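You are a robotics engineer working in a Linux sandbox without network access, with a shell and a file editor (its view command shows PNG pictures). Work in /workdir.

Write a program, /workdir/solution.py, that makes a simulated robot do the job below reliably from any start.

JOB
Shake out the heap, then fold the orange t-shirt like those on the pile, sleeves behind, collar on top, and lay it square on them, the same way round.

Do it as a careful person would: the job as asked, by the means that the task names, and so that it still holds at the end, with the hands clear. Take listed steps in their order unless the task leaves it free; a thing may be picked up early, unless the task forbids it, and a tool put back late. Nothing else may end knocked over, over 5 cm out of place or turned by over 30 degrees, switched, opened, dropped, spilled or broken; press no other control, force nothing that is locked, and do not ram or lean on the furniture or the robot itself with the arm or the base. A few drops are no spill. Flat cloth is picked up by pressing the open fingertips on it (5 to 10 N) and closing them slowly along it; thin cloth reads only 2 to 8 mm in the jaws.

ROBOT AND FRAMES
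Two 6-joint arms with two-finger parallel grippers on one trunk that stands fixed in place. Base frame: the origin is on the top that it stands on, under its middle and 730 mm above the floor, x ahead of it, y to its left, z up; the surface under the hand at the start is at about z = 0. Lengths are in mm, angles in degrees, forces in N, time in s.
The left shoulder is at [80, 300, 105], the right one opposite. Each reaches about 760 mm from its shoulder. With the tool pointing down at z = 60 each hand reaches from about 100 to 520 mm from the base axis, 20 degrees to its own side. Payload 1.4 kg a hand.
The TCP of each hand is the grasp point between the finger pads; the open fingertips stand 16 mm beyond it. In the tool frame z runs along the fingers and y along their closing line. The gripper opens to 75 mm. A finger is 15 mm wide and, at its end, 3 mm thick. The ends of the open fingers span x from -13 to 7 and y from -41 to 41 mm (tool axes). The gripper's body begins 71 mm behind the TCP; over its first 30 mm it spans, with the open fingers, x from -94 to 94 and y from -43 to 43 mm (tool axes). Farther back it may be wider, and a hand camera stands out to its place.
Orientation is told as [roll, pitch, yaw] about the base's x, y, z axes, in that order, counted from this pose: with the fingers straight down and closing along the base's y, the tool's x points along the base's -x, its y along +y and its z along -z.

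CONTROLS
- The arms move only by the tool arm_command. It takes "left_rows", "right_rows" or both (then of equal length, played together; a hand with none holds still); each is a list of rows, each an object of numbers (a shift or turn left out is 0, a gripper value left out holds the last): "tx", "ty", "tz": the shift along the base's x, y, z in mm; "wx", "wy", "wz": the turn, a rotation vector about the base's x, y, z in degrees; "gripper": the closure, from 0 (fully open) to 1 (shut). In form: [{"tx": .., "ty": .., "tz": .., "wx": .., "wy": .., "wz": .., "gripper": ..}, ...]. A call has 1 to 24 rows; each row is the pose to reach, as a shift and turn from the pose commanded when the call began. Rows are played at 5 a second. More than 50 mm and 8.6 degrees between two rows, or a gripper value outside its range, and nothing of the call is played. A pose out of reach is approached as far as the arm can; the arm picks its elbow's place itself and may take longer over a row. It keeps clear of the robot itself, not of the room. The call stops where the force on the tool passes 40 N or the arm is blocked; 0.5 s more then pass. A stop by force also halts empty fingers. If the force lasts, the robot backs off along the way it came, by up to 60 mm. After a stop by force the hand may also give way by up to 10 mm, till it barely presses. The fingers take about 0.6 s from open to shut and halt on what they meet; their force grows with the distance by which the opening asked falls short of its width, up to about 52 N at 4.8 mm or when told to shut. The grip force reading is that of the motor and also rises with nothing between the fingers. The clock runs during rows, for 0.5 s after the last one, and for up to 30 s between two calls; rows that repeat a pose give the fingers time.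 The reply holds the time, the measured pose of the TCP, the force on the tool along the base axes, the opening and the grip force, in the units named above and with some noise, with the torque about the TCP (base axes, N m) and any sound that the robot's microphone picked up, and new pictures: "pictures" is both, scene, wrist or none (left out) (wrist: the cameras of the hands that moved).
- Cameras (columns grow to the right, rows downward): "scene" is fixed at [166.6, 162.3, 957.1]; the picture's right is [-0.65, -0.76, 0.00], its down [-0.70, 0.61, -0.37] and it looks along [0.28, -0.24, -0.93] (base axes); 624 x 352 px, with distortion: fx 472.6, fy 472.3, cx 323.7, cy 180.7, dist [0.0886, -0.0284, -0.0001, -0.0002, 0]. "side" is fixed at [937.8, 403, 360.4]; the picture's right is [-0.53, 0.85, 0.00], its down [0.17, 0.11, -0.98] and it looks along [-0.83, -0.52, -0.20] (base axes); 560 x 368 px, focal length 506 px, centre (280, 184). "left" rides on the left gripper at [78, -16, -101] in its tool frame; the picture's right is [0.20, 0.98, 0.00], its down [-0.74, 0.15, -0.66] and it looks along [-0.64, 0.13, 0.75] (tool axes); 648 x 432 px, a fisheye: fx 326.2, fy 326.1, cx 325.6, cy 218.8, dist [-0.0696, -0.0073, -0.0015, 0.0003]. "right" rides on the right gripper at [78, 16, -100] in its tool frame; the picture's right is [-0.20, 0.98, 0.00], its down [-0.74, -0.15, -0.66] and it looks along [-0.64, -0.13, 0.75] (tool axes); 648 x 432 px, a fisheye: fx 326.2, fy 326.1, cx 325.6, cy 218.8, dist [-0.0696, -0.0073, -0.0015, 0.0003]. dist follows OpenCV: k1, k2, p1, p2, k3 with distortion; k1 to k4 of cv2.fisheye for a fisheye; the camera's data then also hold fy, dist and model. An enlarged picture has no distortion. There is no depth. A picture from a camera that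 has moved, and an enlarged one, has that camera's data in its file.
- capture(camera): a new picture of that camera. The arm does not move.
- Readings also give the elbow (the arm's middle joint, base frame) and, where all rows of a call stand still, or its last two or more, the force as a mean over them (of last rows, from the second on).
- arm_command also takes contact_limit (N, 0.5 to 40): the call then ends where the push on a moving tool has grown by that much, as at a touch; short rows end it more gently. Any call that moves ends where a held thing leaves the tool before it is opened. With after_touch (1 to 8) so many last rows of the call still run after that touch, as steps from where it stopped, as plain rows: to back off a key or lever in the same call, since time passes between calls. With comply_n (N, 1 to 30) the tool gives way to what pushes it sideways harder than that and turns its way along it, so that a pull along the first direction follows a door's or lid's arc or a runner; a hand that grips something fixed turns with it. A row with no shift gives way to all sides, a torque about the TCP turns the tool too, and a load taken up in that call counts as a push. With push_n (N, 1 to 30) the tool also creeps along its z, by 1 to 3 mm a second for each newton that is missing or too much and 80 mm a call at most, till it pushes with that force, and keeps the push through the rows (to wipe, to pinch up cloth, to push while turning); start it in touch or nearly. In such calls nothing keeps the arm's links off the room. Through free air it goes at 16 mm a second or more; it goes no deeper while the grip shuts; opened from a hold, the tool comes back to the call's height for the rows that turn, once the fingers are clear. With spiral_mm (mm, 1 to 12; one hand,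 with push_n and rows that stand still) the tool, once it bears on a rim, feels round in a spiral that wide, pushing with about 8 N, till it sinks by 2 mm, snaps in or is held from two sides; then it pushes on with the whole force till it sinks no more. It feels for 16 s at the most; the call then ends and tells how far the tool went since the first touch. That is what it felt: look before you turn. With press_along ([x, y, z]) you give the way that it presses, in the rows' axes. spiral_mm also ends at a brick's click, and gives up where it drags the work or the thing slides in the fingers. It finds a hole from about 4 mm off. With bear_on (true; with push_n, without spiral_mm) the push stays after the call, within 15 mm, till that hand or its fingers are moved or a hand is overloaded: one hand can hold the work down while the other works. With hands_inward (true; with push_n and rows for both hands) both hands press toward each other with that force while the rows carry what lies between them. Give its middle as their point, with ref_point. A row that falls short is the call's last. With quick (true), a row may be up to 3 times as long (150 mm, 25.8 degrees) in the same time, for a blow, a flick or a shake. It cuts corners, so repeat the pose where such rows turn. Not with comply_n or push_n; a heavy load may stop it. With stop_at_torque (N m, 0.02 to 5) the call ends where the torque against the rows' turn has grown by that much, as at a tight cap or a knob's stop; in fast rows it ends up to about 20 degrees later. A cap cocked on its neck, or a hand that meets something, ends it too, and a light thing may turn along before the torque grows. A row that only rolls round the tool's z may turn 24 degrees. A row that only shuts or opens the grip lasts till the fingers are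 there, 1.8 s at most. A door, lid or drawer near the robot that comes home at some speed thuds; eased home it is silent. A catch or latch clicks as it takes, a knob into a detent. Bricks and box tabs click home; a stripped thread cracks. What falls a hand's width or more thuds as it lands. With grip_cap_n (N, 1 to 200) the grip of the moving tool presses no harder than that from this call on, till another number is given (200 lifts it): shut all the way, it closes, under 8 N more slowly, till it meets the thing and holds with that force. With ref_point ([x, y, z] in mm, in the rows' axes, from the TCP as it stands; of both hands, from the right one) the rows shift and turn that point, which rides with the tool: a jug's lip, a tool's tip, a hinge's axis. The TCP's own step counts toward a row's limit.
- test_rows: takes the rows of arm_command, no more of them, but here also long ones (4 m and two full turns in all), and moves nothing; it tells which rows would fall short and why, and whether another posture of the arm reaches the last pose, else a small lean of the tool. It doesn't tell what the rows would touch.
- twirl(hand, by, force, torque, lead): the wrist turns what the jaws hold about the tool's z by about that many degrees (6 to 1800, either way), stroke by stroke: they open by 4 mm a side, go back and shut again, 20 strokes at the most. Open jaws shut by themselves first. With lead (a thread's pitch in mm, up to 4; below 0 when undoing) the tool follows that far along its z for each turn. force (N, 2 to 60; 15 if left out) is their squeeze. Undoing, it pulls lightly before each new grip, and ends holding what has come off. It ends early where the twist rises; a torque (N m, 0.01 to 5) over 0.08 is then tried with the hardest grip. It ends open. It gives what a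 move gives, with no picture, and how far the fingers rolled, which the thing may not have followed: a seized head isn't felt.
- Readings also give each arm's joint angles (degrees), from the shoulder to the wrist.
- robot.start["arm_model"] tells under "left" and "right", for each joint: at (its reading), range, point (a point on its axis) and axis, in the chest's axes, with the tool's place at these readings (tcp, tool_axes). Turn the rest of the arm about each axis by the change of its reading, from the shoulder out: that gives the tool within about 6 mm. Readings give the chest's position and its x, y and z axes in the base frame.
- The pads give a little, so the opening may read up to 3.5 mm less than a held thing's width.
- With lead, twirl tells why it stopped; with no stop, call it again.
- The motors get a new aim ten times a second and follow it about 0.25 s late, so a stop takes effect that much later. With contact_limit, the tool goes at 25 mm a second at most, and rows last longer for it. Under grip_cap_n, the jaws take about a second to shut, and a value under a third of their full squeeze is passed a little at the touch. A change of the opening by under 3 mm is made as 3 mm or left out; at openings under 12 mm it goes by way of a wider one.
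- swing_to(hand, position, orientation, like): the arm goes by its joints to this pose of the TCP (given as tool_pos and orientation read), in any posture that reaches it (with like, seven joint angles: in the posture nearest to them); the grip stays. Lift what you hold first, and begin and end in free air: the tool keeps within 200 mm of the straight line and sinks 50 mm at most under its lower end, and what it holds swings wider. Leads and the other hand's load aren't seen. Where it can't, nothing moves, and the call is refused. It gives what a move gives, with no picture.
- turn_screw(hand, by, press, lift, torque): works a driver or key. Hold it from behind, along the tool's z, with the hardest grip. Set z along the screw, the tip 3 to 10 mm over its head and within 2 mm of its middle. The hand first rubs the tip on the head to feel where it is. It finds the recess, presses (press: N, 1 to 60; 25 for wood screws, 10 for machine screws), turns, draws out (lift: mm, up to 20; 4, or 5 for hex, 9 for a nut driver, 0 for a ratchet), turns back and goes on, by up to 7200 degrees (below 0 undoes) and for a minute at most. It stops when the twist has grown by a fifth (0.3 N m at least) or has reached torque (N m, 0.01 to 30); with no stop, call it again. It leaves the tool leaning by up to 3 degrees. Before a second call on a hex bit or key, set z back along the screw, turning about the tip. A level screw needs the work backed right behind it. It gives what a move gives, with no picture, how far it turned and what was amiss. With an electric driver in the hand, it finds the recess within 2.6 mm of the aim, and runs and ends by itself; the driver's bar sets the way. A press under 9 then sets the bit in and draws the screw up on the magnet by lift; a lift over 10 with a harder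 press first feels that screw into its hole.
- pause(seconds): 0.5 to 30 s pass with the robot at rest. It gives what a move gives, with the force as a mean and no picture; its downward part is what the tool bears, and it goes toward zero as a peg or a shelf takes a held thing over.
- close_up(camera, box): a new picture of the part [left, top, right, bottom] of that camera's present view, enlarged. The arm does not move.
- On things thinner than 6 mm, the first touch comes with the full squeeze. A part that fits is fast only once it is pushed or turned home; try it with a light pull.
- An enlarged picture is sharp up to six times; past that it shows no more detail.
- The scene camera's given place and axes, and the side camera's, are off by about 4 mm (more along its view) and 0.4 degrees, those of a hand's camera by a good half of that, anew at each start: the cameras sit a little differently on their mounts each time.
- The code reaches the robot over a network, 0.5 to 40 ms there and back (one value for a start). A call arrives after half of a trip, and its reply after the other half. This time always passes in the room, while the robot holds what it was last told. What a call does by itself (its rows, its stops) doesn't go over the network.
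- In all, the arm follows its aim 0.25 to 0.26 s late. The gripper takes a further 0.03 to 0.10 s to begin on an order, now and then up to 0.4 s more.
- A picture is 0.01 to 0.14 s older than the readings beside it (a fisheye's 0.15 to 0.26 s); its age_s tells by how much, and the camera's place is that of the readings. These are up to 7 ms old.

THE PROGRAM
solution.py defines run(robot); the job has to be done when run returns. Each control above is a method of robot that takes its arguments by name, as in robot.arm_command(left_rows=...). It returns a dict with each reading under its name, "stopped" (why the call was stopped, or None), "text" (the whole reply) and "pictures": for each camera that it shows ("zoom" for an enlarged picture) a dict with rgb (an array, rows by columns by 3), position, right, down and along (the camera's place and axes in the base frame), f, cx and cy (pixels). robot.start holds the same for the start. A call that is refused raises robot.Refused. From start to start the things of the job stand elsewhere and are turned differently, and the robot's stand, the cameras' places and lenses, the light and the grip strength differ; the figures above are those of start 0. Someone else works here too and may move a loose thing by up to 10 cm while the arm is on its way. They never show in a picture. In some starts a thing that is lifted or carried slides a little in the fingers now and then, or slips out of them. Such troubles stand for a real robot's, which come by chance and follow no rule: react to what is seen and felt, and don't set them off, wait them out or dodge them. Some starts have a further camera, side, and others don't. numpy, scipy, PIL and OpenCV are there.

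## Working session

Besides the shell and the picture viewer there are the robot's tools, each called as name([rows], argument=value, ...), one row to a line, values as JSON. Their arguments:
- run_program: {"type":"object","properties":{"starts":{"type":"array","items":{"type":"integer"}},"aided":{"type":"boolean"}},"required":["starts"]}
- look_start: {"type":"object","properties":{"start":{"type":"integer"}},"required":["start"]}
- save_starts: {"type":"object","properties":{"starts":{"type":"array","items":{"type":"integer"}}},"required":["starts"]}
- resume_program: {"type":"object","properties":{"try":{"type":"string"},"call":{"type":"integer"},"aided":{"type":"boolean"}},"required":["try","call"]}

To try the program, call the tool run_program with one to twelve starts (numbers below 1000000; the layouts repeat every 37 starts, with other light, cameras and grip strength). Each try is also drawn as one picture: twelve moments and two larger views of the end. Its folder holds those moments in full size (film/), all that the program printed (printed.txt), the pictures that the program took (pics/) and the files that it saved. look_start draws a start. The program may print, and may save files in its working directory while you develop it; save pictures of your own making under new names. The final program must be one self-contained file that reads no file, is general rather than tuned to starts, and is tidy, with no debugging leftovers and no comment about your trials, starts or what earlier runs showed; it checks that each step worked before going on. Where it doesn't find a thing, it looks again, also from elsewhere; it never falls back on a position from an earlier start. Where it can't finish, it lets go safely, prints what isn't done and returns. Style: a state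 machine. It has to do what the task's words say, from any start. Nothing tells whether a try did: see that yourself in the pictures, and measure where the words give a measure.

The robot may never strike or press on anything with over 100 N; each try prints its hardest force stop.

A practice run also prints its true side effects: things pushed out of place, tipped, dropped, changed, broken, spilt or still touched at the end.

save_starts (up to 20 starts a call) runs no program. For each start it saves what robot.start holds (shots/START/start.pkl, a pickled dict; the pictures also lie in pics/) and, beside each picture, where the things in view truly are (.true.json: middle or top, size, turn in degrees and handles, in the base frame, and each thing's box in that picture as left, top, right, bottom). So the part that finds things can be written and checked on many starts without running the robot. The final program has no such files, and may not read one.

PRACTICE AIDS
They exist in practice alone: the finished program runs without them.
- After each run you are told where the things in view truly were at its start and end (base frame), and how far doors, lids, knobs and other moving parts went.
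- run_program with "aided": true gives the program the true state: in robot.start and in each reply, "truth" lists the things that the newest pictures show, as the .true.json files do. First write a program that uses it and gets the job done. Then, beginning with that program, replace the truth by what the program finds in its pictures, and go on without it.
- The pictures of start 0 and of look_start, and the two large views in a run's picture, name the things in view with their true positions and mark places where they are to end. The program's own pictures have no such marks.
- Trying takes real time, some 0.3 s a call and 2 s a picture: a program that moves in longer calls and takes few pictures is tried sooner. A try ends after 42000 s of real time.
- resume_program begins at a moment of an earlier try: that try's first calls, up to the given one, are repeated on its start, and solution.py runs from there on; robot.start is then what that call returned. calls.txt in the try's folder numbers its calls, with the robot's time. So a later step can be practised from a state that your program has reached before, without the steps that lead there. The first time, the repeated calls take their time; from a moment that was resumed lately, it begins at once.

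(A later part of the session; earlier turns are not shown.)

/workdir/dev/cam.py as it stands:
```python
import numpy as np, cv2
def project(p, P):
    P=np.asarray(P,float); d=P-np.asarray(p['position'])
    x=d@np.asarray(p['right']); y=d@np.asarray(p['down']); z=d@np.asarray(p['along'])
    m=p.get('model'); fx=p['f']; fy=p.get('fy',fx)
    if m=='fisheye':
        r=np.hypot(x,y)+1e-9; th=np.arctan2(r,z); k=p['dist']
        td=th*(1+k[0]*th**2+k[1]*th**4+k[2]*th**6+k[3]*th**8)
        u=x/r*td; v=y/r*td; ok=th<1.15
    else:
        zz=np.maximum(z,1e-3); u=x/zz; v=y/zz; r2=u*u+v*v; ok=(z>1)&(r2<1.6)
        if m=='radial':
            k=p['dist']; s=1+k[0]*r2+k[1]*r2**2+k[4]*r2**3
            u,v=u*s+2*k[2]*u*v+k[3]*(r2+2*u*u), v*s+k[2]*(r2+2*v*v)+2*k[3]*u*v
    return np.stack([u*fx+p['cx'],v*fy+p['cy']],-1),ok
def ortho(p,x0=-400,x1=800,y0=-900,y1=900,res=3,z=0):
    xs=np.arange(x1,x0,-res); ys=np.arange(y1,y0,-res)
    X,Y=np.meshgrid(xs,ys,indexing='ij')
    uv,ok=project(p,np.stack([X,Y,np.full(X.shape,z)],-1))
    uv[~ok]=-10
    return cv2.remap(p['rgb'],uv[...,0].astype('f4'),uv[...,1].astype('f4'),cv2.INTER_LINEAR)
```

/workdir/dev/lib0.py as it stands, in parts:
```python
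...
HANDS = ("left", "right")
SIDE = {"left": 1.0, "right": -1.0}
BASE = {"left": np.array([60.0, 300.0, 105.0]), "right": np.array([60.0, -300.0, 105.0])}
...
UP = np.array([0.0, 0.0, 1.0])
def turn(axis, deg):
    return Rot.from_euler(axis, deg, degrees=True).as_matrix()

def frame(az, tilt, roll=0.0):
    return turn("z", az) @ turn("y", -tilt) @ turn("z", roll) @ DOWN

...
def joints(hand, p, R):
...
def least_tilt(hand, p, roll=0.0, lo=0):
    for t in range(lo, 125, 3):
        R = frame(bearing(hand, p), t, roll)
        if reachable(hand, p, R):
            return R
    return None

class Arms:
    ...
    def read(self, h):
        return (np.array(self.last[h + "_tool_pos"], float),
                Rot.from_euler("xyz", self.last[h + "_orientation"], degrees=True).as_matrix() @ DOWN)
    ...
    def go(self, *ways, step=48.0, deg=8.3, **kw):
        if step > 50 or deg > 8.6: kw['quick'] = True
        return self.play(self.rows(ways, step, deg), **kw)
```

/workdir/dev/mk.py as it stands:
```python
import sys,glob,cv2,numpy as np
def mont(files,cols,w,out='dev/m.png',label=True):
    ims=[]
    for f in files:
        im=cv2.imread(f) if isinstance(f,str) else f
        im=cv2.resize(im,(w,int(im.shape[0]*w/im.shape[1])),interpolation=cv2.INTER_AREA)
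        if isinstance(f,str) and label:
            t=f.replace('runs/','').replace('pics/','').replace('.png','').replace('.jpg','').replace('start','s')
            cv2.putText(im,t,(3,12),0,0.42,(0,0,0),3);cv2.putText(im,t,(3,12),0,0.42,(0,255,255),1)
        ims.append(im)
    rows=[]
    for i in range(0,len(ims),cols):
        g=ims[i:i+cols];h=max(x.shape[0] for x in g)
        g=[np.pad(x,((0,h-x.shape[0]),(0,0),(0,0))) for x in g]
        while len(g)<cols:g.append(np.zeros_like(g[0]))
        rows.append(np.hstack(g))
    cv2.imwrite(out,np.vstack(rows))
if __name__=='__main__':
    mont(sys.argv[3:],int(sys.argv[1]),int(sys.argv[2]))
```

View /workdir/dev/m.png

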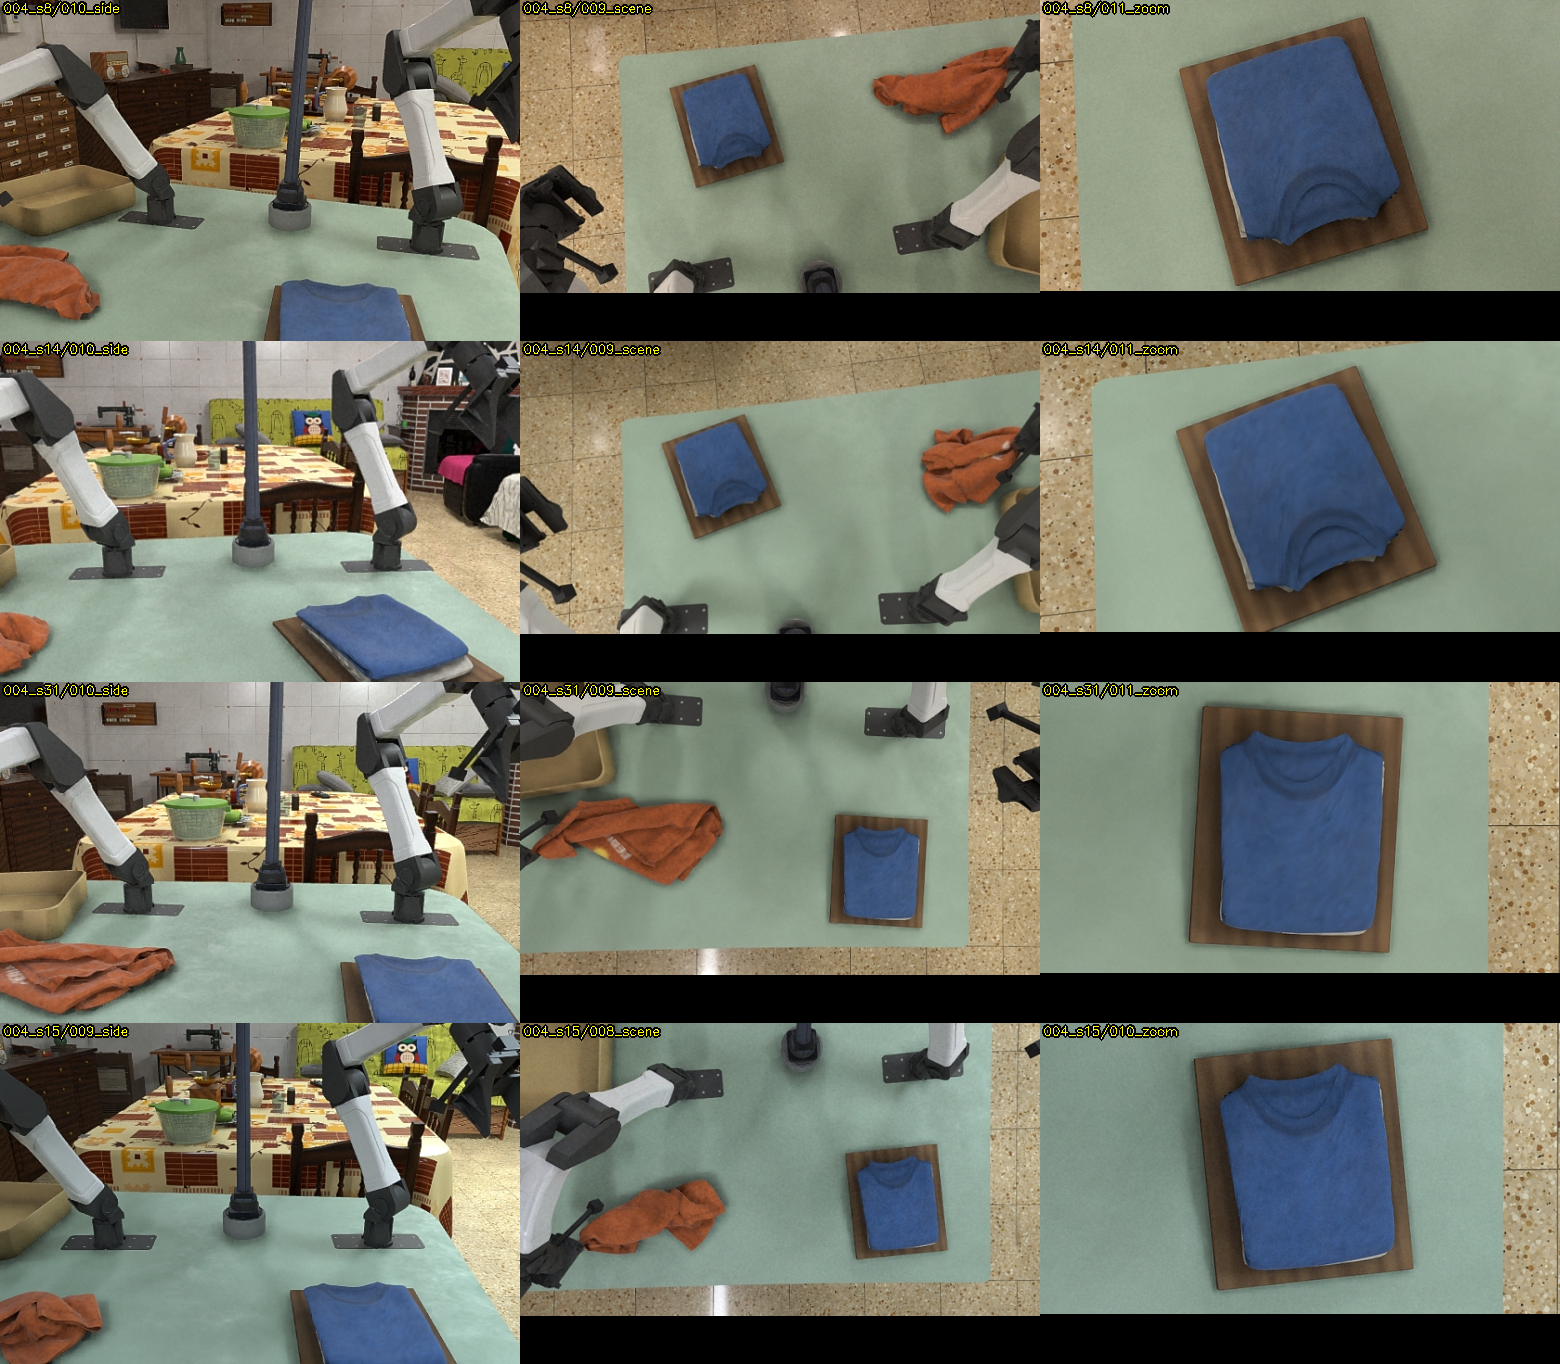

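```bash
cd /workdir; cat > dev/look.py <<'E'
import sys,pickle; sys.path.insert(0,'dev')
from lib0 import *
from cam import project
from scipy.optimize import differential_evolution
def fk(hand,q):
    s=SIDE[hand]; a=np.radians(q); az=-s*q[0]
    er=np.array([np.cos(np.radians(az)),np.sin(np.radians(az)),0])
    def d(t): return er*np.sin(t)+UP*np.cos(t)
    sh=BASE[hand]+20*er; el=sh+264*d(a[1]); w=el+252.3*d(a[1]+a[2]-np.radians(13.77)); p5=w+74*d(a[1]+a[2]+a[3])
    R=turn('z',az)@turn('y',q[1]+q[2]+q[3])@turn('x',-s*(q[4]-90))@turn('z',-s*q[5])
    return p5+R@[44,0,166.3],R
if __name__=='__main__':
  for s in range(0,37):
    d=pickle.load(open(f'shots/{s}/start.pkl','rb'))
    class Rb: start=d
    a=Arms(Rb); h='right'; p,R=a.read(h); c=d['pictures'][h]
    if s<12 or c.get('model')!='fisheye':print(s,(R.T@(c['position']-p)).round(1),(R.T@c['along']).round(2),(R.T@c['right']).round(2),c['f'],c['cx'],c['cy'],c.get('model'),c.get('dist'),c['rgb'].shape)
  q=[20,10,60,50,70,100]; print(joints('right',*fk('right',q)),joints('left',*fk('left',q)))
E
python3 dev/look.py
```

```text
0 [ 78.4  16.  -99.9] [-0.64 -0.13  0.75] [-0.2   0.98 -0.  ] 326.2 325.6 218.8 fisheye [-0.0696 -0.0073 -0.0015  0.0003] (432, 648, 3)
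1 [ 78.2  16.  -99.8] [-0.64 -0.13  0.75] [-0.2   0.98  0.  ] 326.2 325.6 218.8 fisheye [-0.0696 -0.0073 -0.0015  0.0003] (432, 648, 3)
2 [ 78.6  16.2 -99.8] [-0.64 -0.13  0.76] [-0.2   0.98  0.  ] 326.2 325.6 218.8 fisheye [-0.0696 -0.0073 -0.0015  0.0003] (432, 648, 3)
3 [ 78.   16.  -99.7] [-0.64 -0.13  0.75] [-0.2   0.98 -0.  ] 326.2 325.6 218.8 fisheye [-0.0696 -0.0073 -0.0015  0.0003] (432, 648, 3)
4 [  77.9   16.2 -100.1] [-0.64 -0.13  0.75] [-0.2   0.98  0.  ] 326.2 325.6 218.8 fisheye [-0.0696 -0.0073 -0.0015  0.0003] (432, 648, 3)
5 [ 78.3  16.3 -99.6] [-0.64 -0.13  0.76] [-0.2   0.98 -0.  ] 326.2 325.6 218.8 fisheye [-0.0696 -0.0073 -0.0015  0.0003] (432, 648, 3)
6 [ 78.   16.2 -99.7] [-0.64 -0.13  0.75] [-0.2   0.98  0.  ] 326.2 325.6 218.8 fisheye [-0.0696 -0.0073 -0.0015  0.0003] (432, 648, 3)
7 [ 78.5  16.1 -99.9] [-0.64 -0.13  0.75] [-0.2   0.98 -0.  ] 326.2 325.6 218.8 fisheye [-0.0696 -0.0073 -0.0015  0.0003] (432, 648, 3)
8 [ 78.   16.3 -99.7] [-0.64 -0.14  0.75] [-0.2   0.98  0.  ] 326.2 325.6 218.8 fisheye [-0.0696 -0.0073 -0.0015  0.0003] (432, 648, 3)
9 [ 78.7  16.  -99.2] [-0.64 -0.13  0.75] [-0.2   0.98  0.  ] 326.2 325.6 218.8 fisheye [-0.0696 -0.0073 -0.0015  0.0003] (432, 648, 3)
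10 [ 78.4  16.1 -99.7] [-0.64 -0.13  0.75] [-0.2   0.98 -0.  ] 326.2 325.6 218.8 fisheye [-0.0696 -0.0073 -0.0015  0.0003] (432, 648, 3)
11 [ 78.2  16.2 -99.5] [-0.64 -0.13  0.76] [-0.2   0.98 -0.  ] 326.2 325.6 218.8 fisheye [-0.0696 -0.0073 -0.0015  0.0003] (432, 648, 3)
[ 20.  10.  60.  50.  70. 100.] [ 20.  10.  60.  50.  70. 100.]
```

```bash
cd /workdir; cat > dev/look2.py <<'E'
import sys,pickle; sys.path.insert(0,'dev')
from look import *
d=pickle.load(open('shots/0/start.pkl','rb'))
class Rb: start=d
a=Arms(Rb)
def camat(h,p,R):
    p0,R0=a.read(h); c=dict(d['pictures'][h]); M=R@R0.T
    c['position']=p+M@(c['position']-p0)
    for k in('right','down','along'): c[k]=M@c[k]
    return c
def margin(uv):
    u,v=uv[...,0],uv[...,1]
    return np.minimum.reduce([v,320-np.hypot(u-325,v-219),(160+0.95*abs(u-325)-v)*0.7,330-v])
for h,(x0,x1,y0,y1) in [('right',(100,600,-470,100)),('right',(130,560,-420,40)),('left',(130,560,-420,40)),('left',(250,600,20,380)),('right',(200,500,-350,-50))]:
    P=np.array([[x,y,0] for x in np.linspace(x0,x1,7) for y in np.linspace(y0,y1,7)])
    def cost(q,show=False):
        p,R=fk(h,q); c=camat(h,p,R); uv,ok=project(c,P); m=margin(uv).min()
        dd=P-c['position']; dist=np.linalg.norm(dd,axis=1); res=(dist**2/max(c['position'][2],1)/326)
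        if show: print(h,np.round(q),'tcp',p.round(),'cam',c['position'].round(),c['along'].round(2),'margin',round(m),'res',res.max().round(2))
        return res.max()+0.1*max(0,5-m)+0.1*max(0,170-p[2])
    for seed in range(3):
        r=differential_evolution(cost,[(-100,100),(-50,70),(30,150),(-80,84),(10,170),(-112,112)],seed=seed,maxiter=120,popsize=15,tol=1e-3)
        cost(r.x,True)
E
python3 dev/look2.py
```

```text
right [ 49. -40.  68.  84.  95.  84.] tcp [ 127. -179.  459.] cam [   6. -184.  500.] [ 0.95 -0.   -0.31] margin -12 res 4.2
right [ 34. -41.  68.  84.  81.  78.] tcp [ 117. -179.  460.] cam [  -5. -185.  498.] [ 0.96  0.   -0.29] margin -11 res 4.28
right [ 43. -40.  67.  84.  89.  81.] tcp [ 125. -177.  461.] cam [   4. -182.  501.] [ 0.95  0.   -0.31] margin -12 res 4.22
right [ 42. -35.  68.  84.  89.  79.] tcp [ 150. -157.  443.] cam [  31. -159.  490.] [ 0.93 -0.03 -0.36] margin 5 res 3.68
right [ 40. -33.  67.  84.  87.  79.] tcp [ 157. -153.  443.] cam [  38. -154.  492.] [ 0.93 -0.03 -0.37] margin 5 res 3.65
right [ 48. -34.  68.  84.  95.  82.] tcp [ 152. -152.  443.] cam [  34. -153.  491.] [ 0.93 -0.03 -0.36] margin 5 res 3.68
left [  55.   12.   30.   80.   93. -108.] tcp [333.  -2. 472.] cam [346. 109. 534.] [-0.14 -0.87 -0.47] margin 5 res 3.51
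left [ 15.  13.  35.  84.  63. 112.] tcp [402.  90. 447.] cam [340.  92. 560.] [ 0.47  0.02 -0.88] margin 5 res 3.42
left [  55.   13.   30.   78.   94. -106.] tcp [344.  -5. 470.] cam [352. 108. 531.] [-0.11 -0.88 -0.46] margin 5 res 3.52
left [ -4.  10.  49.  81.  81. 106.] tcp [465. 257. 376.] cam [425. 200. 484.] [ 0.28  0.47 -0.84] margin 5 res 1.88
left [ -3.  10.  48.  81.  82. 107.] tcp [465. 259. 380.] cam [426. 200. 487.] [ 0.27  0.48 -0.83] margin 5 res 1.89
left [  40.   10.   51.   84.  121. -100.] tcp [420. 155. 387.] cam [372. 217. 488.] [ 0.34 -0.52 -0.79] margin 5 res 2.07
right [ -5. -18.  97.  60.  79. 105.] tcp [ 391. -256.  297.] cam [ 349. -200.  404.] [ 0.3  -0.47 -0.83] margin 5 res 1.58
right [ 45.  -1.  81.  72. 122. -93.] tcp [ 389. -147.  300.] cam [ 350. -205.  407.] [ 0.28  0.49 -0.83] margin 5 res 1.6
right [ -4. -17.  94.  63.  81. 106.] tcp [ 391. -258.  303.] cam [ 354. -201.  411.] [ 0.26 -0.48 -0.84] margin 5 res 1.61
```

```bash
cd /workdir; cat > dev/col.py <<'E'
import sys,pickle,json,glob; sys.path.insert(0,'dev')
from cam import *
np.set_printoptions(precision=2,suppress=True,linewidth=200)
acc={}
for s in range(37):
    d=pickle.load(open(f'shots/{s}/start.pkl','rb')); T={}
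    for f in glob.glob(f'shots/{s}/pics/*.true.json'):
        for t in json.load(open(f))['things']: T[t['name']]=t
    p=d['pictures']['scene']; im=cv2.GaussianBlur(p['rgb'],(0,0),0.8).astype(float)+4
    F=np.dstack([np.log(im[...,0]/im[...,1]),np.log(im[...,2]/im[...,1]),im[...,1]])
    g=(F[...,0]<-0.05)&(F[...,1]<0.05)&(F[...,2]>80)&(F[...,0]+F[...,1]<-0.2); tab=np.median(F[g],0)
    acc.setdefault('table',[]).append(tab)
    def samp(n,P):
        uv,ok=project(p,P); uv=uv[ok].round().astype(int); uv=uv[(uv>=0).all(1)&(uv[:,0]<624)&(uv[:,1]<352)]
        if len(uv)>20:
            v=F[uv[:,1],uv[:,0]]; v=v[np.abs(v[:,:2]-tab[:2]-0.15).max(1)>0.15]
            if len(v)>20: m=np.median(v,0); acc.setdefault(n,[]).append([m[0]-tab[0],m[1]-tab[1],m[2]/tab[2],*np.percentile(v[:,0]-tab[0],[5,95])])
    r=np.random.rand(300,2)*2-1
    samp('shirt',np.c_[np.array(T['orange t-shirt']['centre'][:2])+r*50,np.full(300,50)])
    def loc(t,q,z):
        a=np.radians(t['yaw']); return np.c_[np.array(t['centre'][:2])+q@np.array([[np.cos(a),np.sin(a)],[-np.sin(a),np.cos(a)]]),np.full(len(q),z)]
    if 'linen board' in T:
        samp('blue',loc(T['linen board'],r*70,50)); samp('board',loc(T['linen board'],np.c_[r[:,0]*100,128+r[:,1]*3],8))
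    if 'small wash basket' in T: samp('basket',loc(T['small wash basket'],r*110,30))
    samp('floor',np.c_[1400+r[:,0]*100,r[:,1]*500,np.full(300,-730)])
for k,v in acc.items(): print(k,len(v)); print(np.percentile(v,[0,10,50,90,100],axis=0).T)
E
python3 dev/col.py
```

```text
table 37
[[ -0.19  -0.15  -0.12  -0.08  -0.06]
 [ -0.19  -0.16  -0.13  -0.08  -0.07]
 [119.   141.   156.   182.6  217.  ]]
shirt 37
[[ 0.69  0.71  0.72  0.74  0.75]
 [-0.41 -0.39 -0.37 -0.34 -0.31]
 [ 0.4   0.42  0.47  0.54  0.58]
 [ 0.38  0.59  0.64  0.67  0.68]
 [ 0.73  0.74  0.77  0.79  0.8 ]]
blue 31
[[-0.23 -0.22 -0.21 -0.19 -0.11]
 [ 0.43  0.49  0.5   0.51  0.51]
 [ 0.43  0.5   0.53  0.59  0.67]
 [-0.26 -0.26 -0.24 -0.23 -0.15]
 [-0.18 -0.18 -0.16 -0.09 -0.03]]
board 31
[[-0.1   0.16  0.34  0.36  0.38]
 [-0.21 -0.19 -0.16 -0.06  0.41]
 [ 0.36  0.45  0.5   0.58  0.82]
 [-0.12  0.05  0.3   0.33  0.36]
 [-0.06  0.28  0.36  0.38  0.4 ]]
basket 22
[[ 0.27  0.27  0.28  0.3   0.3 ]
 [-0.29 -0.27 -0.27 -0.26 -0.25]
 [ 0.62  0.68  0.75  0.8   0.84]
 [ 0.2   0.21  0.24  0.27  0.28]
 [ 0.29  0.29  0.3   0.32  0.32]]
floor 29
[[ 0.24  0.24  0.26  0.27  0.36]
 [-0.3  -0.2  -0.17 -0.15 -0.12]
 [ 0.27  0.64  0.72  0.92  1.  ]
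 [ 0.01  0.22  0.23  0.24  0.25]
 [ 0.27  0.28  0.3   0.4   1.02]]
```

```bash
cd /workdir; cat > dev/e3.py <<'E'

import builtins, json
LOG = open('log.txt', 'w')
def print(*a): builtins.print(*a, file=LOG, flush=True)
def shirt(r):
    t = [t for t in r.get('truth', []) if 'orange' in t['name']]
    return {k: t[0][k] for k in ('own_corners', 'neck', 'lies_open')} if t else None
X1, Y1, RES = 800, 500, 2
def topview(p):
    im = ortho(p, -100, X1, -800, Y1, RES, 8)
    f = cv2.GaussianBlur(im, (0, 0), 0.8).astype(float) + 4
    a = np.log(f[..., 0] / f[..., 1]); b = np.log(f[..., 2] / f[..., 1])
    g = (a < -0.05) & (b < 0.05) & (f[..., 1] > 80) & (a + b < -0.2)
    m = (a - np.median(a[g]) > 0.46).astype('u1')
    m = cv2.morphologyEx(m, cv2.MORPH_CLOSE, np.ones((5, 5)))
    c = max(cv2.findContours(m, cv2.RETR_EXTERNAL, cv2.CHAIN_APPROX_NONE)[0], key=cv2.contourArea)
    m[:] = 0; cv2.drawContours(m, [c], 0, 1, -1)
    i, j = np.nonzero(m)
    return np.c_[X1 - i * RES, Y1 - j * RES].astype(float)
def tip(P, score, r=38):
    t = P[np.argmax(score)]
    return P[np.linalg.norm(P - t, axis=1) < r].mean(0)
def at(h, x, y, z, g=None, lo=0, roll=0):
    p = np.array([x, y, z], float)
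    return (p, least_tilt(h, p, roll, lo), g)
def run(robot):
    a = Arms(robot)
    PARK = {h: (np.array([230., SIDE[h] * 440, 300]), frame(SIDE[h] * 40, 45), 0.4) for h in HANDS}
    def look(tag):
        r = robot.capture(camera='scene'); print('LOOK', tag, shirt(r))
        cv2.imwrite('v_%s.jpg' % tag, ortho(r['pictures']['scene'], -50, 750, -700, 400, 2, 8)[..., ::-1])
        return topview(r['pictures']['scene'])
    def pinch(pts):
        up = {h: at(h, *p, 110, 0.35, lo=9) for h, p in pts.items()}
        a.go(up, {h: ([*p, 7], up[h][1]) for h, p in pts.items()} | {'n': 3}, *[{h: (None, None, g) for h in pts} for g in (0.35, 0.6, 0.8, 1)])
        return up
    def release(hs):
        a.go({h: (None, None, 0.5) for h in hs}, {h: at(h, *a.cmd[h][0][:2], 140) for h in hs}, {h: PARK[h] for h in hs}, step=90, deg=16)
    def handlook(h, q):
        p, R = fk(h, q); a.go({h: (p, R, 1)}, {h: ()}, {h: ()}, step=90, deg=16, pictures='both'); print('HANDLOOK', h, a.last[h + '_joint angles'])
    a.go(PARK)
    handlook('right', [42, -35, 68, 84, 89, 79]); handlook('right', [-4, -17, 94, 63, 81, 106]); a.go({'right': PARK['right']})
    handlook('left', [15, 13, 35, 84, 63, 112]); handlook('left', [-3, 10, 48, 81, 82, 107]); a.go({'left': PARK['left']})
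    P = look('0'); c = P.mean(0)
    g = tip(P, np.linalg.norm(P - c, axis=1)); R_, L_ = 'right', 'left'
    for k in (1, 2):
        up = pinch({R_: g})
        hi = at(R_, 330, -60, 560); lo = (hi[0] - [0, 0, 110], hi[1])
        a.go({R_: up[R_][:2]}, {R_: hi}, step=75, deg=13)
        a.go(*[{R_: p} for p in (lo, hi, lo, hi, hi)], step=140)
        e = np.array([400, -400. if k == 1 else -480])
        a.go({R_: at(R_, 330, -20, 480)}, {R_: at(R_, *e, 50, lo=15)})
        if k == 1: release([R_])
        P = look(str(k)); g = tip(P, np.linalg.norm(P - e, axis=1))
    up = pinch({L_: g}); d = np.linalg.norm(g - e); print('dist', d)
    def stretch(d, yc, z):
        pose = lambda d, z=z, x=400: {h: at(h, x, yc + SIDE[h] * d / 2, z, lo=75) for h in HANDS}
        a.go(pose(d))
        for k in range(8):
            d += 20; a.go(pose(d))
            T = (a.last['right_contact_force'][1] - a.last['left_contact_force'][1]) / 2
            dm = a.last['left_tool_pos'][1] - a.last['right_tool_pos'][1]
            print('STRETCH', d, dm, T)
            if T > 4.5: break
        d = dm - 5
        a.go(*[pose(d, zz, xx) for zz, xx in ((z, 400), (z - 90, 340), (z, 440), (z - 90, 340), (z, 440), (z, 400))], step=145, deg=25, pictures='both')
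        print('HUNG', shirt(a.last)); robot.capture(camera='side')
        return d
    d = stretch(d - 20, -150, 400)
    a.go({h: at(h, 270, -200 + SIDE[h] * d / 2, 340) for h in HANDS}, {h: at(h, 490, -270 + SIDE[h] * d / 2, 50, lo=15) for h in HANDS})
    E = {h: a.cmd[h][0][:2] for h in HANDS}
    release(HANDS)
    P = look('3'); D = tip(P, -P[:, 0])
    if abs(D[1] - E[L_][1]) > abs(D[1] - E[R_][1]): pts = {L_: tip(P, P[:, 1] + 0.5 * P[:, 0]), R_: D}
    else: pts = {L_: D, R_: tip(P, -P[:, 1] + 0.5 * P[:, 0])}
    up = pinch(pts); d = np.linalg.norm(pts[L_] - pts[R_]); print('dist', d)
    a.go({h: up[h][:2] for h in HANDS})
    d = stretch(d - 40, -150, 450)
    a.go({h: at(h, 500, -150 + SIDE[h] * d / 2, 400) for h in HANDS}, {h: at(h, 330, -150 + SIDE[h] * d / 2, 180) for h in HANDS}, {h: at(h, 200 - SIDE[h] * 30, -150 + SIDE[h] * d / 2, 40) for h in HANDS})
    release(HANDS)
    P = look('4')
    p = robot.start['pictures']['scene']; uv = project(p, np.c_[P, np.zeros(len(P))])[0]
    robot.close_up(camera='scene', box=[int(v) for v in (*np.maximum(uv.min(0) - 8, 0), *np.minimum(uv.max(0) + 8, [624, 352]))])
E
python3 - <<'E'
import re
s=open('/workdir/dev/look.py').read()
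fk=s[s.index('def fk'):s.index("if __name__")]
open('/workdir/dev/lib0.py','a').write('\n'+fk)
E
cat dev/lib0.py dev/cam.py dev/e3.py > solution.py
```

```text
(no output)
```

run_program(starts=[8,14,31,15,28,16,36,12], aided=true)

```text
start 8: the program ran to its end; ended at 109 s after 51 calls; force stops 0; side effects: none; picture: runs/005_start8/film.png
truly, at the start (base frame, mm): orange t-shirt middle [335.0, -212.0, 32.0], its own corners (two of the hem, then the upper outer ends) [[351.0, -170.0, 2.0], [348.0, -233.0, 1.0], [343.0, -311.0, 1.0], [276.0, -182.0, 1.0]], the middle of its top edge [347.0, -244.0, 51.0], 19% lying open; folded blue t-shirt middle [421.0, 155.0, 39.0], turned 98.0 degrees; folded white t-shirt middle [419.0, 157.0, 18.0], turned 95.0 degrees; linen board middle [422.0, 160.0, 4.0], turned 96.0 degrees
truly, at the end (base frame, mm): orange t-shirt middle [265.0, -173.0, 9.0], its own corners (two of the hem, then the upper outer ends) [[480.0, -280.0, 13.0], [425.0, 12.0, 7.0], [150.0, 18.0, 3.0], [189.0, -368.0, 5.0]], the middle of its top edge [198.0, -198.0, 26.0], 65% lying open; small wash basket middle [54.0, -571.0, 33.0], turned 67.0 degrees; folded blue t-shirt middle [421.0, 155.0, 39.0], turned 98.0 degrees; folded white t-shirt middle [419.0, 157.0, 18.0], turned 95.0 degrees; linen board middle [422.0, 160.0, 4.0], turned 96.0 degrees

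start 14: the program ran to its end; ended at 104 s after 49 calls; force stops 0; side effects: none; picture: runs/005_start14/film.png
truly, at the start (base frame, mm): orange t-shirt middle [361.0, -230.0, 31.0], its own corners (two of the hem, then the upper outer ends) [[294.0, -236.0, 2.0], [349.0, -228.0, 2.0], [400.0, -322.0, 1.0], [300.0, -158.0, 1.0]], the middle of its top edge [464.0, -233.0, 2.0], 21% lying open; folded blue t-shirt middle [412.0, 163.0, 39.0], turned 110.0 degrees; folded white t-shirt middle [410.0, 166.0, 18.0], turned 107.0 degrees; linen board middle [412.0, 168.0, 4.0], turned 109.0 degrees; small wash basket middle [176.0, -648.0, 33.0], turned 88.0 degrees
truly, at the end (base frame, mm): orange t-shirt middle [336.0, -133.0, 9.0], its own corners (two of the hem, then the upper outer ends) [[219.0, -305.0, 2.0], [410.0, -326.0, 8.0], [573.0, -106.0, 10.0], [164.0, -27.0, 16.0]], the middle of its top edge [375.0, 38.0, 14.0], 72% lying open; folded blue t-shirt middle [412.0, 163.0, 39.0], turned 110.0 degrees; folded white t-shirt middle [410.0, 166.0, 18.0], turned 107.0 degrees; linen board middle [412.0, 168.0, 4.0], turned 109.0 degrees; small wash basket middle [176.0, -648.0, 33.0], turned 88.0 degrees

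start 31: the program ran to its end; ended at 98 s after 46 calls; force stops 0; side effects: none; picture: runs/005_start31/film.png
truly, at the start (base frame, mm): orange t-shirt middle [390.0, -182.0, 32.0], its own corners (two of the hem, then the upper outer ends) [[380.0, -226.0, 2.0], [375.0, -163.0, 1.0], [370.0, -85.0, 1.0], [453.0, -205.0, 1.0]], the middle of its top edge [374.0, -152.0, 51.0], 20% lying open; folded blue t-shirt middle [430.0, 248.0, 39.0], turned 91.0 degrees; folded white t-shirt middle [431.0, 258.0, 18.0], turned 88.0 degrees; linen board middle [431.0, 253.0, 4.0], turned 89.0 degrees; small wash basket middle [139.0, -550.0, 33.0], turned 103.0 degrees
truly, at the end (base frame, mm): orange t-shirt middle [262.0, -170.0, 7.0], its own corners (two of the hem, then the upper outer ends) [[395.0, -8.0, 2.0], [169.0, 80.0, 2.0], [365.0, -175.0, 12.0], [392.0, -330.0, 9.0]], the middle of its top edge [224.0, -356.0, 21.0], 57% lying open; small wash basket middle [136.0, -557.0, 33.0], turned 103.0 degrees; folded blue t-shirt middle [430.0, 248.0, 39.0], turned 91.0 degrees; folded white t-shirt middle [431.0, 258.0, 18.0], turned 88.0 degrees; linen board middle [431.0, 253.0, 4.0], turned 89.0 degrees

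start 15: the program ran to its end; ended at 101 s after 50 calls; force stops 0; side effects: none; picture: runs/005_start15/film.png
truly, at the start (base frame, mm): orange t-shirt middle [311.0, -211.0, 31.0], its own corners (two of the hem, then the upper outer ends) [[378.0, -215.0, 2.0], [322.0, -214.0, 2.0], [285.0, -114.0, 1.0], [360.0, -291.0, 1.0]], the middle of its top edge [209.0, -193.0, 2.0], 21% lying open; folded blue t-shirt middle [393.0, 203.0, 39.0], turned 92.0 degrees; folded white t-shirt middle [391.0, 207.0, 18.0], turned 90.0 degrees; linen board middle [394.0, 208.0, 4.0], turned 91.0 degrees
truly, at the end (base frame, mm): orange t-shirt middle [445.0, -255.0, 6.0], its own corners (two of the hem, then the upper outer ends) [[399.0, -314.0, 13.0], [494.0, -515.0, 14.0], [221.0, -313.0, 2.0], [567.0, -69.0, 11.0]], the middle of its top edge [363.0, -95.0, 2.0], 67% lying open; folded blue t-shirt middle [393.0, 203.0, 39.0], turned 92.0 degrees; small wash basket middle [-10.0, -589.0, 33.0], turned 82.0 degrees; folded white t-shirt middle [391.0, 207.0, 18.0], turned 90.0 degrees; linen board middle [394.0, 208.0, 4.0], turned 91.0 degrees

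start 28: the program ran to its end; ended at 99 s after 49 calls; force stops 0; side effects: none; picture: runs/005_start28/film.png
truly, at the start (base frame, mm): orange t-shirt middle [335.0, -182.0, 31.0], its own corners (two of the hem, then the upper outer ends) [[267.0, -182.0, 2.0], [323.0, -179.0, 2.0], [366.0, -277.0, 1.0], [281.0, -105.0, 1.0]], the middle of its top edge [437.0, -194.0, 2.0], 21% lying open; folded blue t-shirt middle [370.0, 227.0, 39.0], turned 77.0 degrees; folded white t-shirt middle [374.0, 237.0, 18.0], turned 74.0 degrees; linen board middle [373.0, 231.0, 4.0], turned 75.0 degrees; small wash basket middle [77.0, -582.0, 33.0], turned 98.0 degrees
truly, at the end (base frame, mm): orange t-shirt middle [261.0, -173.0, 11.0], its own corners (two of the hem, then the upper outer ends) [[257.0, -257.0, 22.0], [452.0, -289.0, 2.0], [222.0, -378.0, 11.0], [161.0, 72.0, 9.0]], the middle of its top edge [164.0, -154.0, 1.0], 48% lying open; small wash basket middle [77.0, -582.0, 33.0], turned 98.0 degrees; folded blue t-shirt middle [370.0, 227.0, 39.0], turned 77.0 degrees; folded white t-shirt middle [374.0, 237.0, 18.0], turned 74.0 degrees; linen board middle [373.0, 231.0, 4.0], turned 75.0 degrees

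start 16: the program ran to its end; ended at 112 s after 49 calls; force stops 0; side effects: none; picture: runs/005_start16/film.png
truly, at the start (base frame, mm): orange t-shirt middle [306.0, -208.0, 32.0], its own corners (two of the hem, then the upper outer ends) [[320.0, -166.0, 2.0], [320.0, -229.0, 1.0], [318.0, -307.0, 1.0], [245.0, -181.0, 1.0]], the middle of its top edge [319.0, -240.0, 51.0], 19% lying open; folded blue t-shirt middle [345.0, 210.0, 39.0], turned 80.0 degrees; folded white t-shirt middle [348.0, 224.0, 18.0], turned 78.0 degrees; linen board middle [347.0, 214.0, 4.0], turned 79.0 degrees
truly, at the end (base frame, mm): orange t-shirt middle [328.0, -141.0, 8.0], its own corners (two of the hem, then the upper outer ends) [[151.0, 40.0, 2.0], [354.0, 55.0, 2.0], [548.0, -178.0, 1.0], [186.0, -279.0, 1.0]], the middle of its top edge [359.0, -318.0, 2.0], 77% lying open; folded blue t-shirt middle [345.0, 210.0, 39.0], turned 80.0 degrees; small wash basket middle [36.0, -578.0, 33.0], turned 83.0 degrees; folded white t-shirt middle [348.0, 224.0, 18.0], turned 78.0 degrees; linen board middle [347.0, 214.0, 4.0], turned 79.0 degrees

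start 36: the program ran to its end; ended at 99 s after 49 calls; force stops 0; side effects: none; picture: runs/005_start36/film.png
truly, at the start (base frame, mm): orange t-shirt middle [403.0, -211.0, 31.0], its own corners (two of the hem, then the upper outer ends) [[337.0, -219.0, 2.0], [391.0, -210.0, 2.0], [446.0, -302.0, 1.0], [341.0, -141.0, 1.0]], the middle of its top edge [507.0, -211.0, 2.0], 21% lying open; folded blue t-shirt middle [456.0, 201.0, 39.0], turned 92.0 degrees; folded white t-shirt middle [457.0, 214.0, 18.0], turned 90.0 degrees; linen board middle [457.0, 206.0, 4.0], turned 91.0 degrees; small wash basket middle [164.0, -628.0, 33.0], turned 101.0 degrees
truly, at the end (base frame, mm): orange t-shirt middle [254.0, -142.0, 8.0], its own corners (two of the hem, then the upper outer ends) [[280.0, -211.0, 2.0], [207.0, -358.0, 2.0], [471.0, -217.0, 3.0], [108.0, 53.0, 10.0]], the middle of its top edge [323.0, -17.0, 2.0], 62% lying open; small wash basket middle [164.0, -628.0, 33.0], turned 101.0 degrees; folded blue t-shirt middle [456.0, 201.0, 39.0], turned 92.0 degrees; folded white t-shirt middle [457.0, 214.0, 18.0], turned 90.0 degrees; linen board middle [457.0, 206.0, 4.0], turned 91.0 degrees

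start 12: the program ran to its end; ended at 89 s after 50 calls; force stops 0; side effects: none; picture: runs/005_start12/film.png
truly, at the start (base frame, mm): orange t-shirt middle [347.0, -195.0, 32.0], its own corners (two of the hem, then the upper outer ends) [[361.0, -153.0, 2.0], [362.0, -215.0, 1.0], [362.0, -294.0, 1.0], [287.0, -169.0, 1.0]], the middle of its top edge [362.0, -227.0, 51.0], 19% lying open; folded blue t-shirt middle [388.0, 208.0, 39.0], turned 118.0 degrees; folded white t-shirt middle [386.0, 219.0, 18.0], turned 115.0 degrees; linen board middle [387.0, 213.0, 4.0], turned 117.0 degrees; soap mould base middle [305.0, 274.0, -153.0], turned 89.0 degrees; cross divider middle [424.0, -62.0, -159.0], turned 89.0 degrees; small wash basket middle [109.0, -578.0, 33.0], turned 99.0 degrees; mould divider board middle [300.0, -10.0, -189.0], turned 89.0 degrees
truly, at the end (base frame, mm): orange t-shirt middle [256.0, -145.0, 8.0], its own corners (two of the hem, then the upper outer ends) [[392.0, -318.0, 6.0], [464.0, -13.0, 9.0], [165.0, 100.0, 15.0], [231.0, -349.0, 6.0]], the middle of its top edge [125.0, -139.0, 2.0], 68% lying open; small wash basket middle [109.0, -578.0, 33.0], turned 99.0 degrees; folded blue t-shirt middle [388.0, 208.0, 39.0], turned 118.0 degrees; folded white t-shirt middle [386.0, 219.0, 18.0], turned 115.0 degrees; linen board middle [387.0, 213.0, 4.0], turned 117.0 degrees
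```

```bash
cd /workdir; python3 dev/mk.py 4 400 runs/005*/v_[1-4].jpg; grep -h "STRETCH\|dist\|!!\|HUNG\|LOOK 4" runs/005_start{8,31,28}/log.txt | cut -c1-230
```

```text
  !! unreachable right [ 214. -384.  329.] [-41.52123051 -26.70583622  78.50501424  89.29016568  76.93818135
  !! unreachable right [ 198. -327.  357.] [-44.19599355 -23.31601666  65.90203175 105.34145808  63.21837972
  !! unreachable right [ 181. -271.  386.] [-44.87617147 -20.29248321  55.44853586 119.98936888  50.74866738
  !! unreachable right [ 165. -214.  415.] [-34.17519857 -21.90082922  52.05582675 121.87328332  42.77130268
  !! unreachable right [ 250. -361.  320.] [-29.39926629 -24.11237263  80.42682923  86.2105983   82.81577346
  !! unreachable left [259. 382. 324.] [-24.79055794 -18.09745698  73.81920105  88.4066798   92.65196611
  !! unreachable left [287. 324. 349.] [-14.47996153  -6.77934254  55.93492685 100.78256104  88.40939727
  !! unreachable left [316. 266. 373.] [ -6.46663544   4.19996879  38.36659151 109.15651245  81.18435673
  !! unreachable left [344. 208. 398.] [  0.65310423  15.54581229  19.66024995 114.17793236  73.33314621
  !! unreachable left [373. 151. 422.] [  7.69968432  18.70248304  17.76597127 106.26437484  66.6974029
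  !! unreachable left [301. 357. 333.] [-19.02528064 -10.79657838  66.67528233  90.22628004  91.32765148
  !! unreachable left [342. 332. 344.] [-14.77259252  -3.76940787  59.03359017  91.43892661  88.53790538
  !! unreachable left [384. 307. 356.] [-10.95598753   1.99638572  53.20767613  90.43597621  85.56338022
  !! unreachable left [426. 282. 367.] [-7.10103007  6.47437985 49.6205064  86.90816348 83.18112024 90.03181063]
dist 360.3282069415075
STRETCH 360.3282069415075 350.90000000000003 0.8
STRETCH 380.3282069415075 371.6 -0.19999999999999998
STRETCH 400.3282069415075 390.40000000000003 1.15
STRETCH 420.3282069415075 408.3 0.65
STRETCH 440.3282069415075 423.09999999999997 1.7
STRETCH 460.3282069415075 436.1 2.45
STRETCH 480.3282069415075 449.1 4.5
STRETCH 500.3282069415075 460.9 3.25
HUNG {'own_corners': [[532.0, -110.0, 231.0], [409.0, 68.0, 367.0], [436.0, -158.0, 144.0], [426.0, -353.0, 318.0]], 'neck': [357.0, -316.0, 303.0], 'lies_open': 0.31}
dist 316.07589163579115
STRETCH 296.07589163579115 290.1 1.25
STRETCH 316.07589163579115 310.3 1.9
STRETCH 336.07589163579115 329.2 0.7
STRETCH 356.07589163579115 347.9 0.75
STRETCH 376.07589163579115 364.40000000000003 1.4
STRETCH 396.07589163579115 376.9 2.95
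STRETCH 416.07589163579115 388.29999999999995 4.1
STRETCH 436.07589163579115 396.2 4.35
HUNG {'own_corners': [[473.0, -263.0, 108.0], [457.0, 11.0, 145.0], [397.0, 36.0, 407.0], [412.0, -365.0, 383.0]], 'neck': [372.0, -190.0, 430.0], 'lies_open': 0.29}
  !! unreachable left [200. 243. 220.] [ 37.63233566 -28.13957298 103.46851601  87.86845758 108.90960065
  !! unreachable left [208. 292. 240.] [ 20.29370278 -33.2554906  101.85882123  86.62127305 108.84827457
LOOK 4 {'own_corners': [[480.0, -280.0, 13.0], [425.0, 12.0, 7.0], [150.0, 18.0, 3.0], [189.0, -368.0, 5.0]], 'neck': [198.0, -198.0, 26.0], 'lies_open': 0.65}
  !! unreachable right [ 214. -384.  329.] [-41.52123051 -26.70583622  78.50501424  89.29016568  76.93818135
  !! unreachable right [ 198. -327.  357.] [-44.19599355 -23.31601666  65.90203175 105.34145808  63.21837972
  !! unreachable right [ 181. -271.  386.] [-44.87617147 -20.29248321  55.44853586 119.98936888  50.74866738
  !! unreachable right [ 165. -214.  415.] [-34.17519857 -21.90082922  52.05582675 121.87328332  42.77130268
  !! unreachable right [ 249. -363.  320.] [-29.73067759 -24.0760737   80.28319454  86.32823466  83.05530865
  !! unreachable left [259. 382. 324.] [-24.79055794 -18.09745698  73.81920105  88.4066798   92.65196611
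  !! unreachable left [287. 324. 349.] [-14.47996153  -6.77934254  55.93492685 100.78256104  88.40939727
  !! unreachable left [316. 266. 373.] [ -6.46663544   4.19996879  38.36659151 109.15651245  81.18435673
  !! unreachable left [344. 208. 398.] [  0.65310423  15.54581229  19.66024995 114.17793236  73.33314621
  !! unreachable left [373. 151. 422.] [  7.69968432  18.70248304  17.76597127 106.26437484  66.6974029
  !! unreachable left [297. 360. 334.] [-19.85060712 -11.35047444  66.83307877  90.13819796  91.29544935
  !! unreachable left [340. 334. 345.] [-15.23821479  -4.14869436  59.09868975  91.48706135  88.667119
  !! unreachable left [382. 308. 356.] [-11.20488343   1.77716452  53.19447176  90.55669353  85.70719508
  !! unreachable left [425. 282. 367.] [-7.20588005  6.38268861 49.58014427 87.01706682 83.26686599 89.81647367]
dist 362.7018056229742
STRETCH 362.7018056229742 351.70000000000005 1.05
STRETCH 382.7018056229742 367.7 2.2
STRETCH 402.7018056229742 379.1 2.4
STRETCH 422.7018056229742 389.9 4.85
HUNG {'own_corners': [[487.0, -96.0, 243.0], [432.0, 33.0, 394.0], [459.0, -305.0, 336.0], [421.0, -320.0, 394.0]], 'neck': [398.0, -307.0, 203.0], 'lies_open': 0.17}
dist 378.27670555632733
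STRETCH 358.27670555632733 351.59999999999997 -0.85
STRETCH 378.27670555632733 371.0 1.2999999999999998
STRETCH 398.27670555632733 389.9 1.05
STRETCH 418.27670555632733 406.09999999999997 1.15
STRETCH 438.27670555632733 420.2 1.95
STRETCH 458.27670555632733 430.4 2.75
STRETCH 478.27670555632733 439.9 5.050000000000001
HUNG {'own_corners': [[545.0, -71.0, 249.0], [416.0, 59.0, 430.0], [451.0, -215.0, 301.0], [537.0, -352.0, 319.0]], 'neck': [410.0, -357.0, 445.0], 'lies_open': 0.3}
  !! unreachable left [196. 227. 209.] [ 41.20798984 -26.06610299 104.82515431  87.03203148 106.44382984
  !! unreachable left [204. 280. 231.] [ 24.34971596 -32.32994165 103.08952828  87.08147697 108.02385784
LOOK 4 {'own_corners': [[395.0, -8.0, 2.0], [169.0, 80.0, 2.0], [365.0, -175.0, 12.0], [392.0, -330.0, 9.0]], 'neck': [224.0, -356.0, 21.0], 'lies_open': 0.57}
  !! unreachable right [ 214. -384.  329.] [-41.52123051 -26.70583622  78.50501424  89.29016568  76.93818135
  !! unreachable right [ 198. -327.  357.] [-44.19599355 -23.31601666  65.90203175 105.34145808  63.21837972
  !! unreachable right [ 181. -271.  386.] [-44.87617147 -20.29248321  55.44853586 119.98936888  50.74866738
  !! unreachable right [ 165. -214.  415.] [-34.17519857 -21.90082922  52.05582675 121.87328332  42.77130268
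  !! unreachable right [ 249. -360.  319.] [-29.25409696 -24.28584382  80.69873245  86.22480686  82.82462949
  !! unreachable left [259. 382. 324.] [-24.79055794 -18.09745698  73.81920105  88.4066798   92.65196611
  !! unreachable left [287. 324. 349.] [-14.47996153  -6.77934254  55.93492685 100.78256104  88.40939727
  !! unreachable left [316. 266. 373.] [ -6.46663544   4.19996879  38.36659151 109.15651245  81.18435673
  !! unreachable left [344. 208. 398.] [  0.65310423  15.54581229  19.66024995 114.17793236  73.33314621
  !! unreachable left [373. 151. 422.] [  7.69968432  18.70248304  17.76597127 106.26437484  66.6974029
  !! unreachable left [301. 357. 333.] [-19.19652272 -10.74405643  66.54861259  90.20749363  91.09542513
  !! unreachable left [342. 332. 345.] [-14.87755091  -3.74817579  58.96548267  91.40234305  88.38988503
  !! unreachable left [384. 307. 356.] [-11.01291778   1.99718815  53.18637185  90.3927512   85.4810591
  !! unreachable left [426. 282. 367.] [-7.12388234  6.46762973 49.62426601 86.87552822 83.148277   90.01237733]
dist 432.56060566816103
STRETCH 432.56060566816103 422.7 1.05
STRETCH 452.56060566816103 439.0 1.4
STRETCH 472.56060566816103 452.8 2.0
STRETCH 492.56060566816103 466.0 3.1500000000000004
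STRETCH 512.5606056681611 477.8 4.25
STRETCH 532.5606056681611 488.0 5.75
HUNG {'own_corners': [[417.0, -171.0, 185.0], [428.0, -362.0, 362.0], [482.0, -275.0, 135.0], [399.0, 84.0, 371.0]], 'neck': [457.0, -42.0, 227.0], 'lies_open': 0.24}
dist 340.43129667464905
STRETCH 320.43129667464905 316.7 0.7999999999999999
STRETCH 340.43129667464905 337.0 1.25
STRETCH 360.43129667464905 354.9 0.9
STRETCH 380.43129667464905 375.3 1.95
STRETCH 400.43129667464905 392.20000000000005 0.7
STRETCH 420.43129667464905 407.8 1.35
STRETCH 440.43129667464905 422.8 1.9
STRETCH 460.43129667464905 433.7 4.2
HUNG {'own_corners': [[406.0, -273.0, 421.0], [592.0, -290.0, 246.0], [413.0, -357.0, 407.0], [378.0, 80.0, 420.0]], 'neck': [395.0, -133.0, 364.0], 'lies_open': 0.25}
  !! unreachable left [196. 225. 209.] [ 41.74610426 -25.81480265 104.69603     87.02970864 106.56470925
  !! unreachable left [204. 279. 231.] [ 24.95848489 -32.2016361  103.0325105   87.16185274 108.23732386
LOOK 4 {'own_corners': [[257.0, -257.0, 22.0], [452.0, -289.0, 2.0], [222.0, -378.0, 11.0], [161.0, 72.0, 9.0]], 'neck': [164.0, -154.0, 1.0], 'lies_open': 0.48}
```

```bash
cd /workdir; python3 dev/mk.py 6 320 runs/005*/v_[2-4].jpg; cp dev/m.png dev/m1.png; python3 dev/mk.py 3 624 runs/005*{16,14,12,8,15,t31}/pics/*zoom.png; sed -i 's/x/x/' dev/mk.py
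```

```text
(no output)
```

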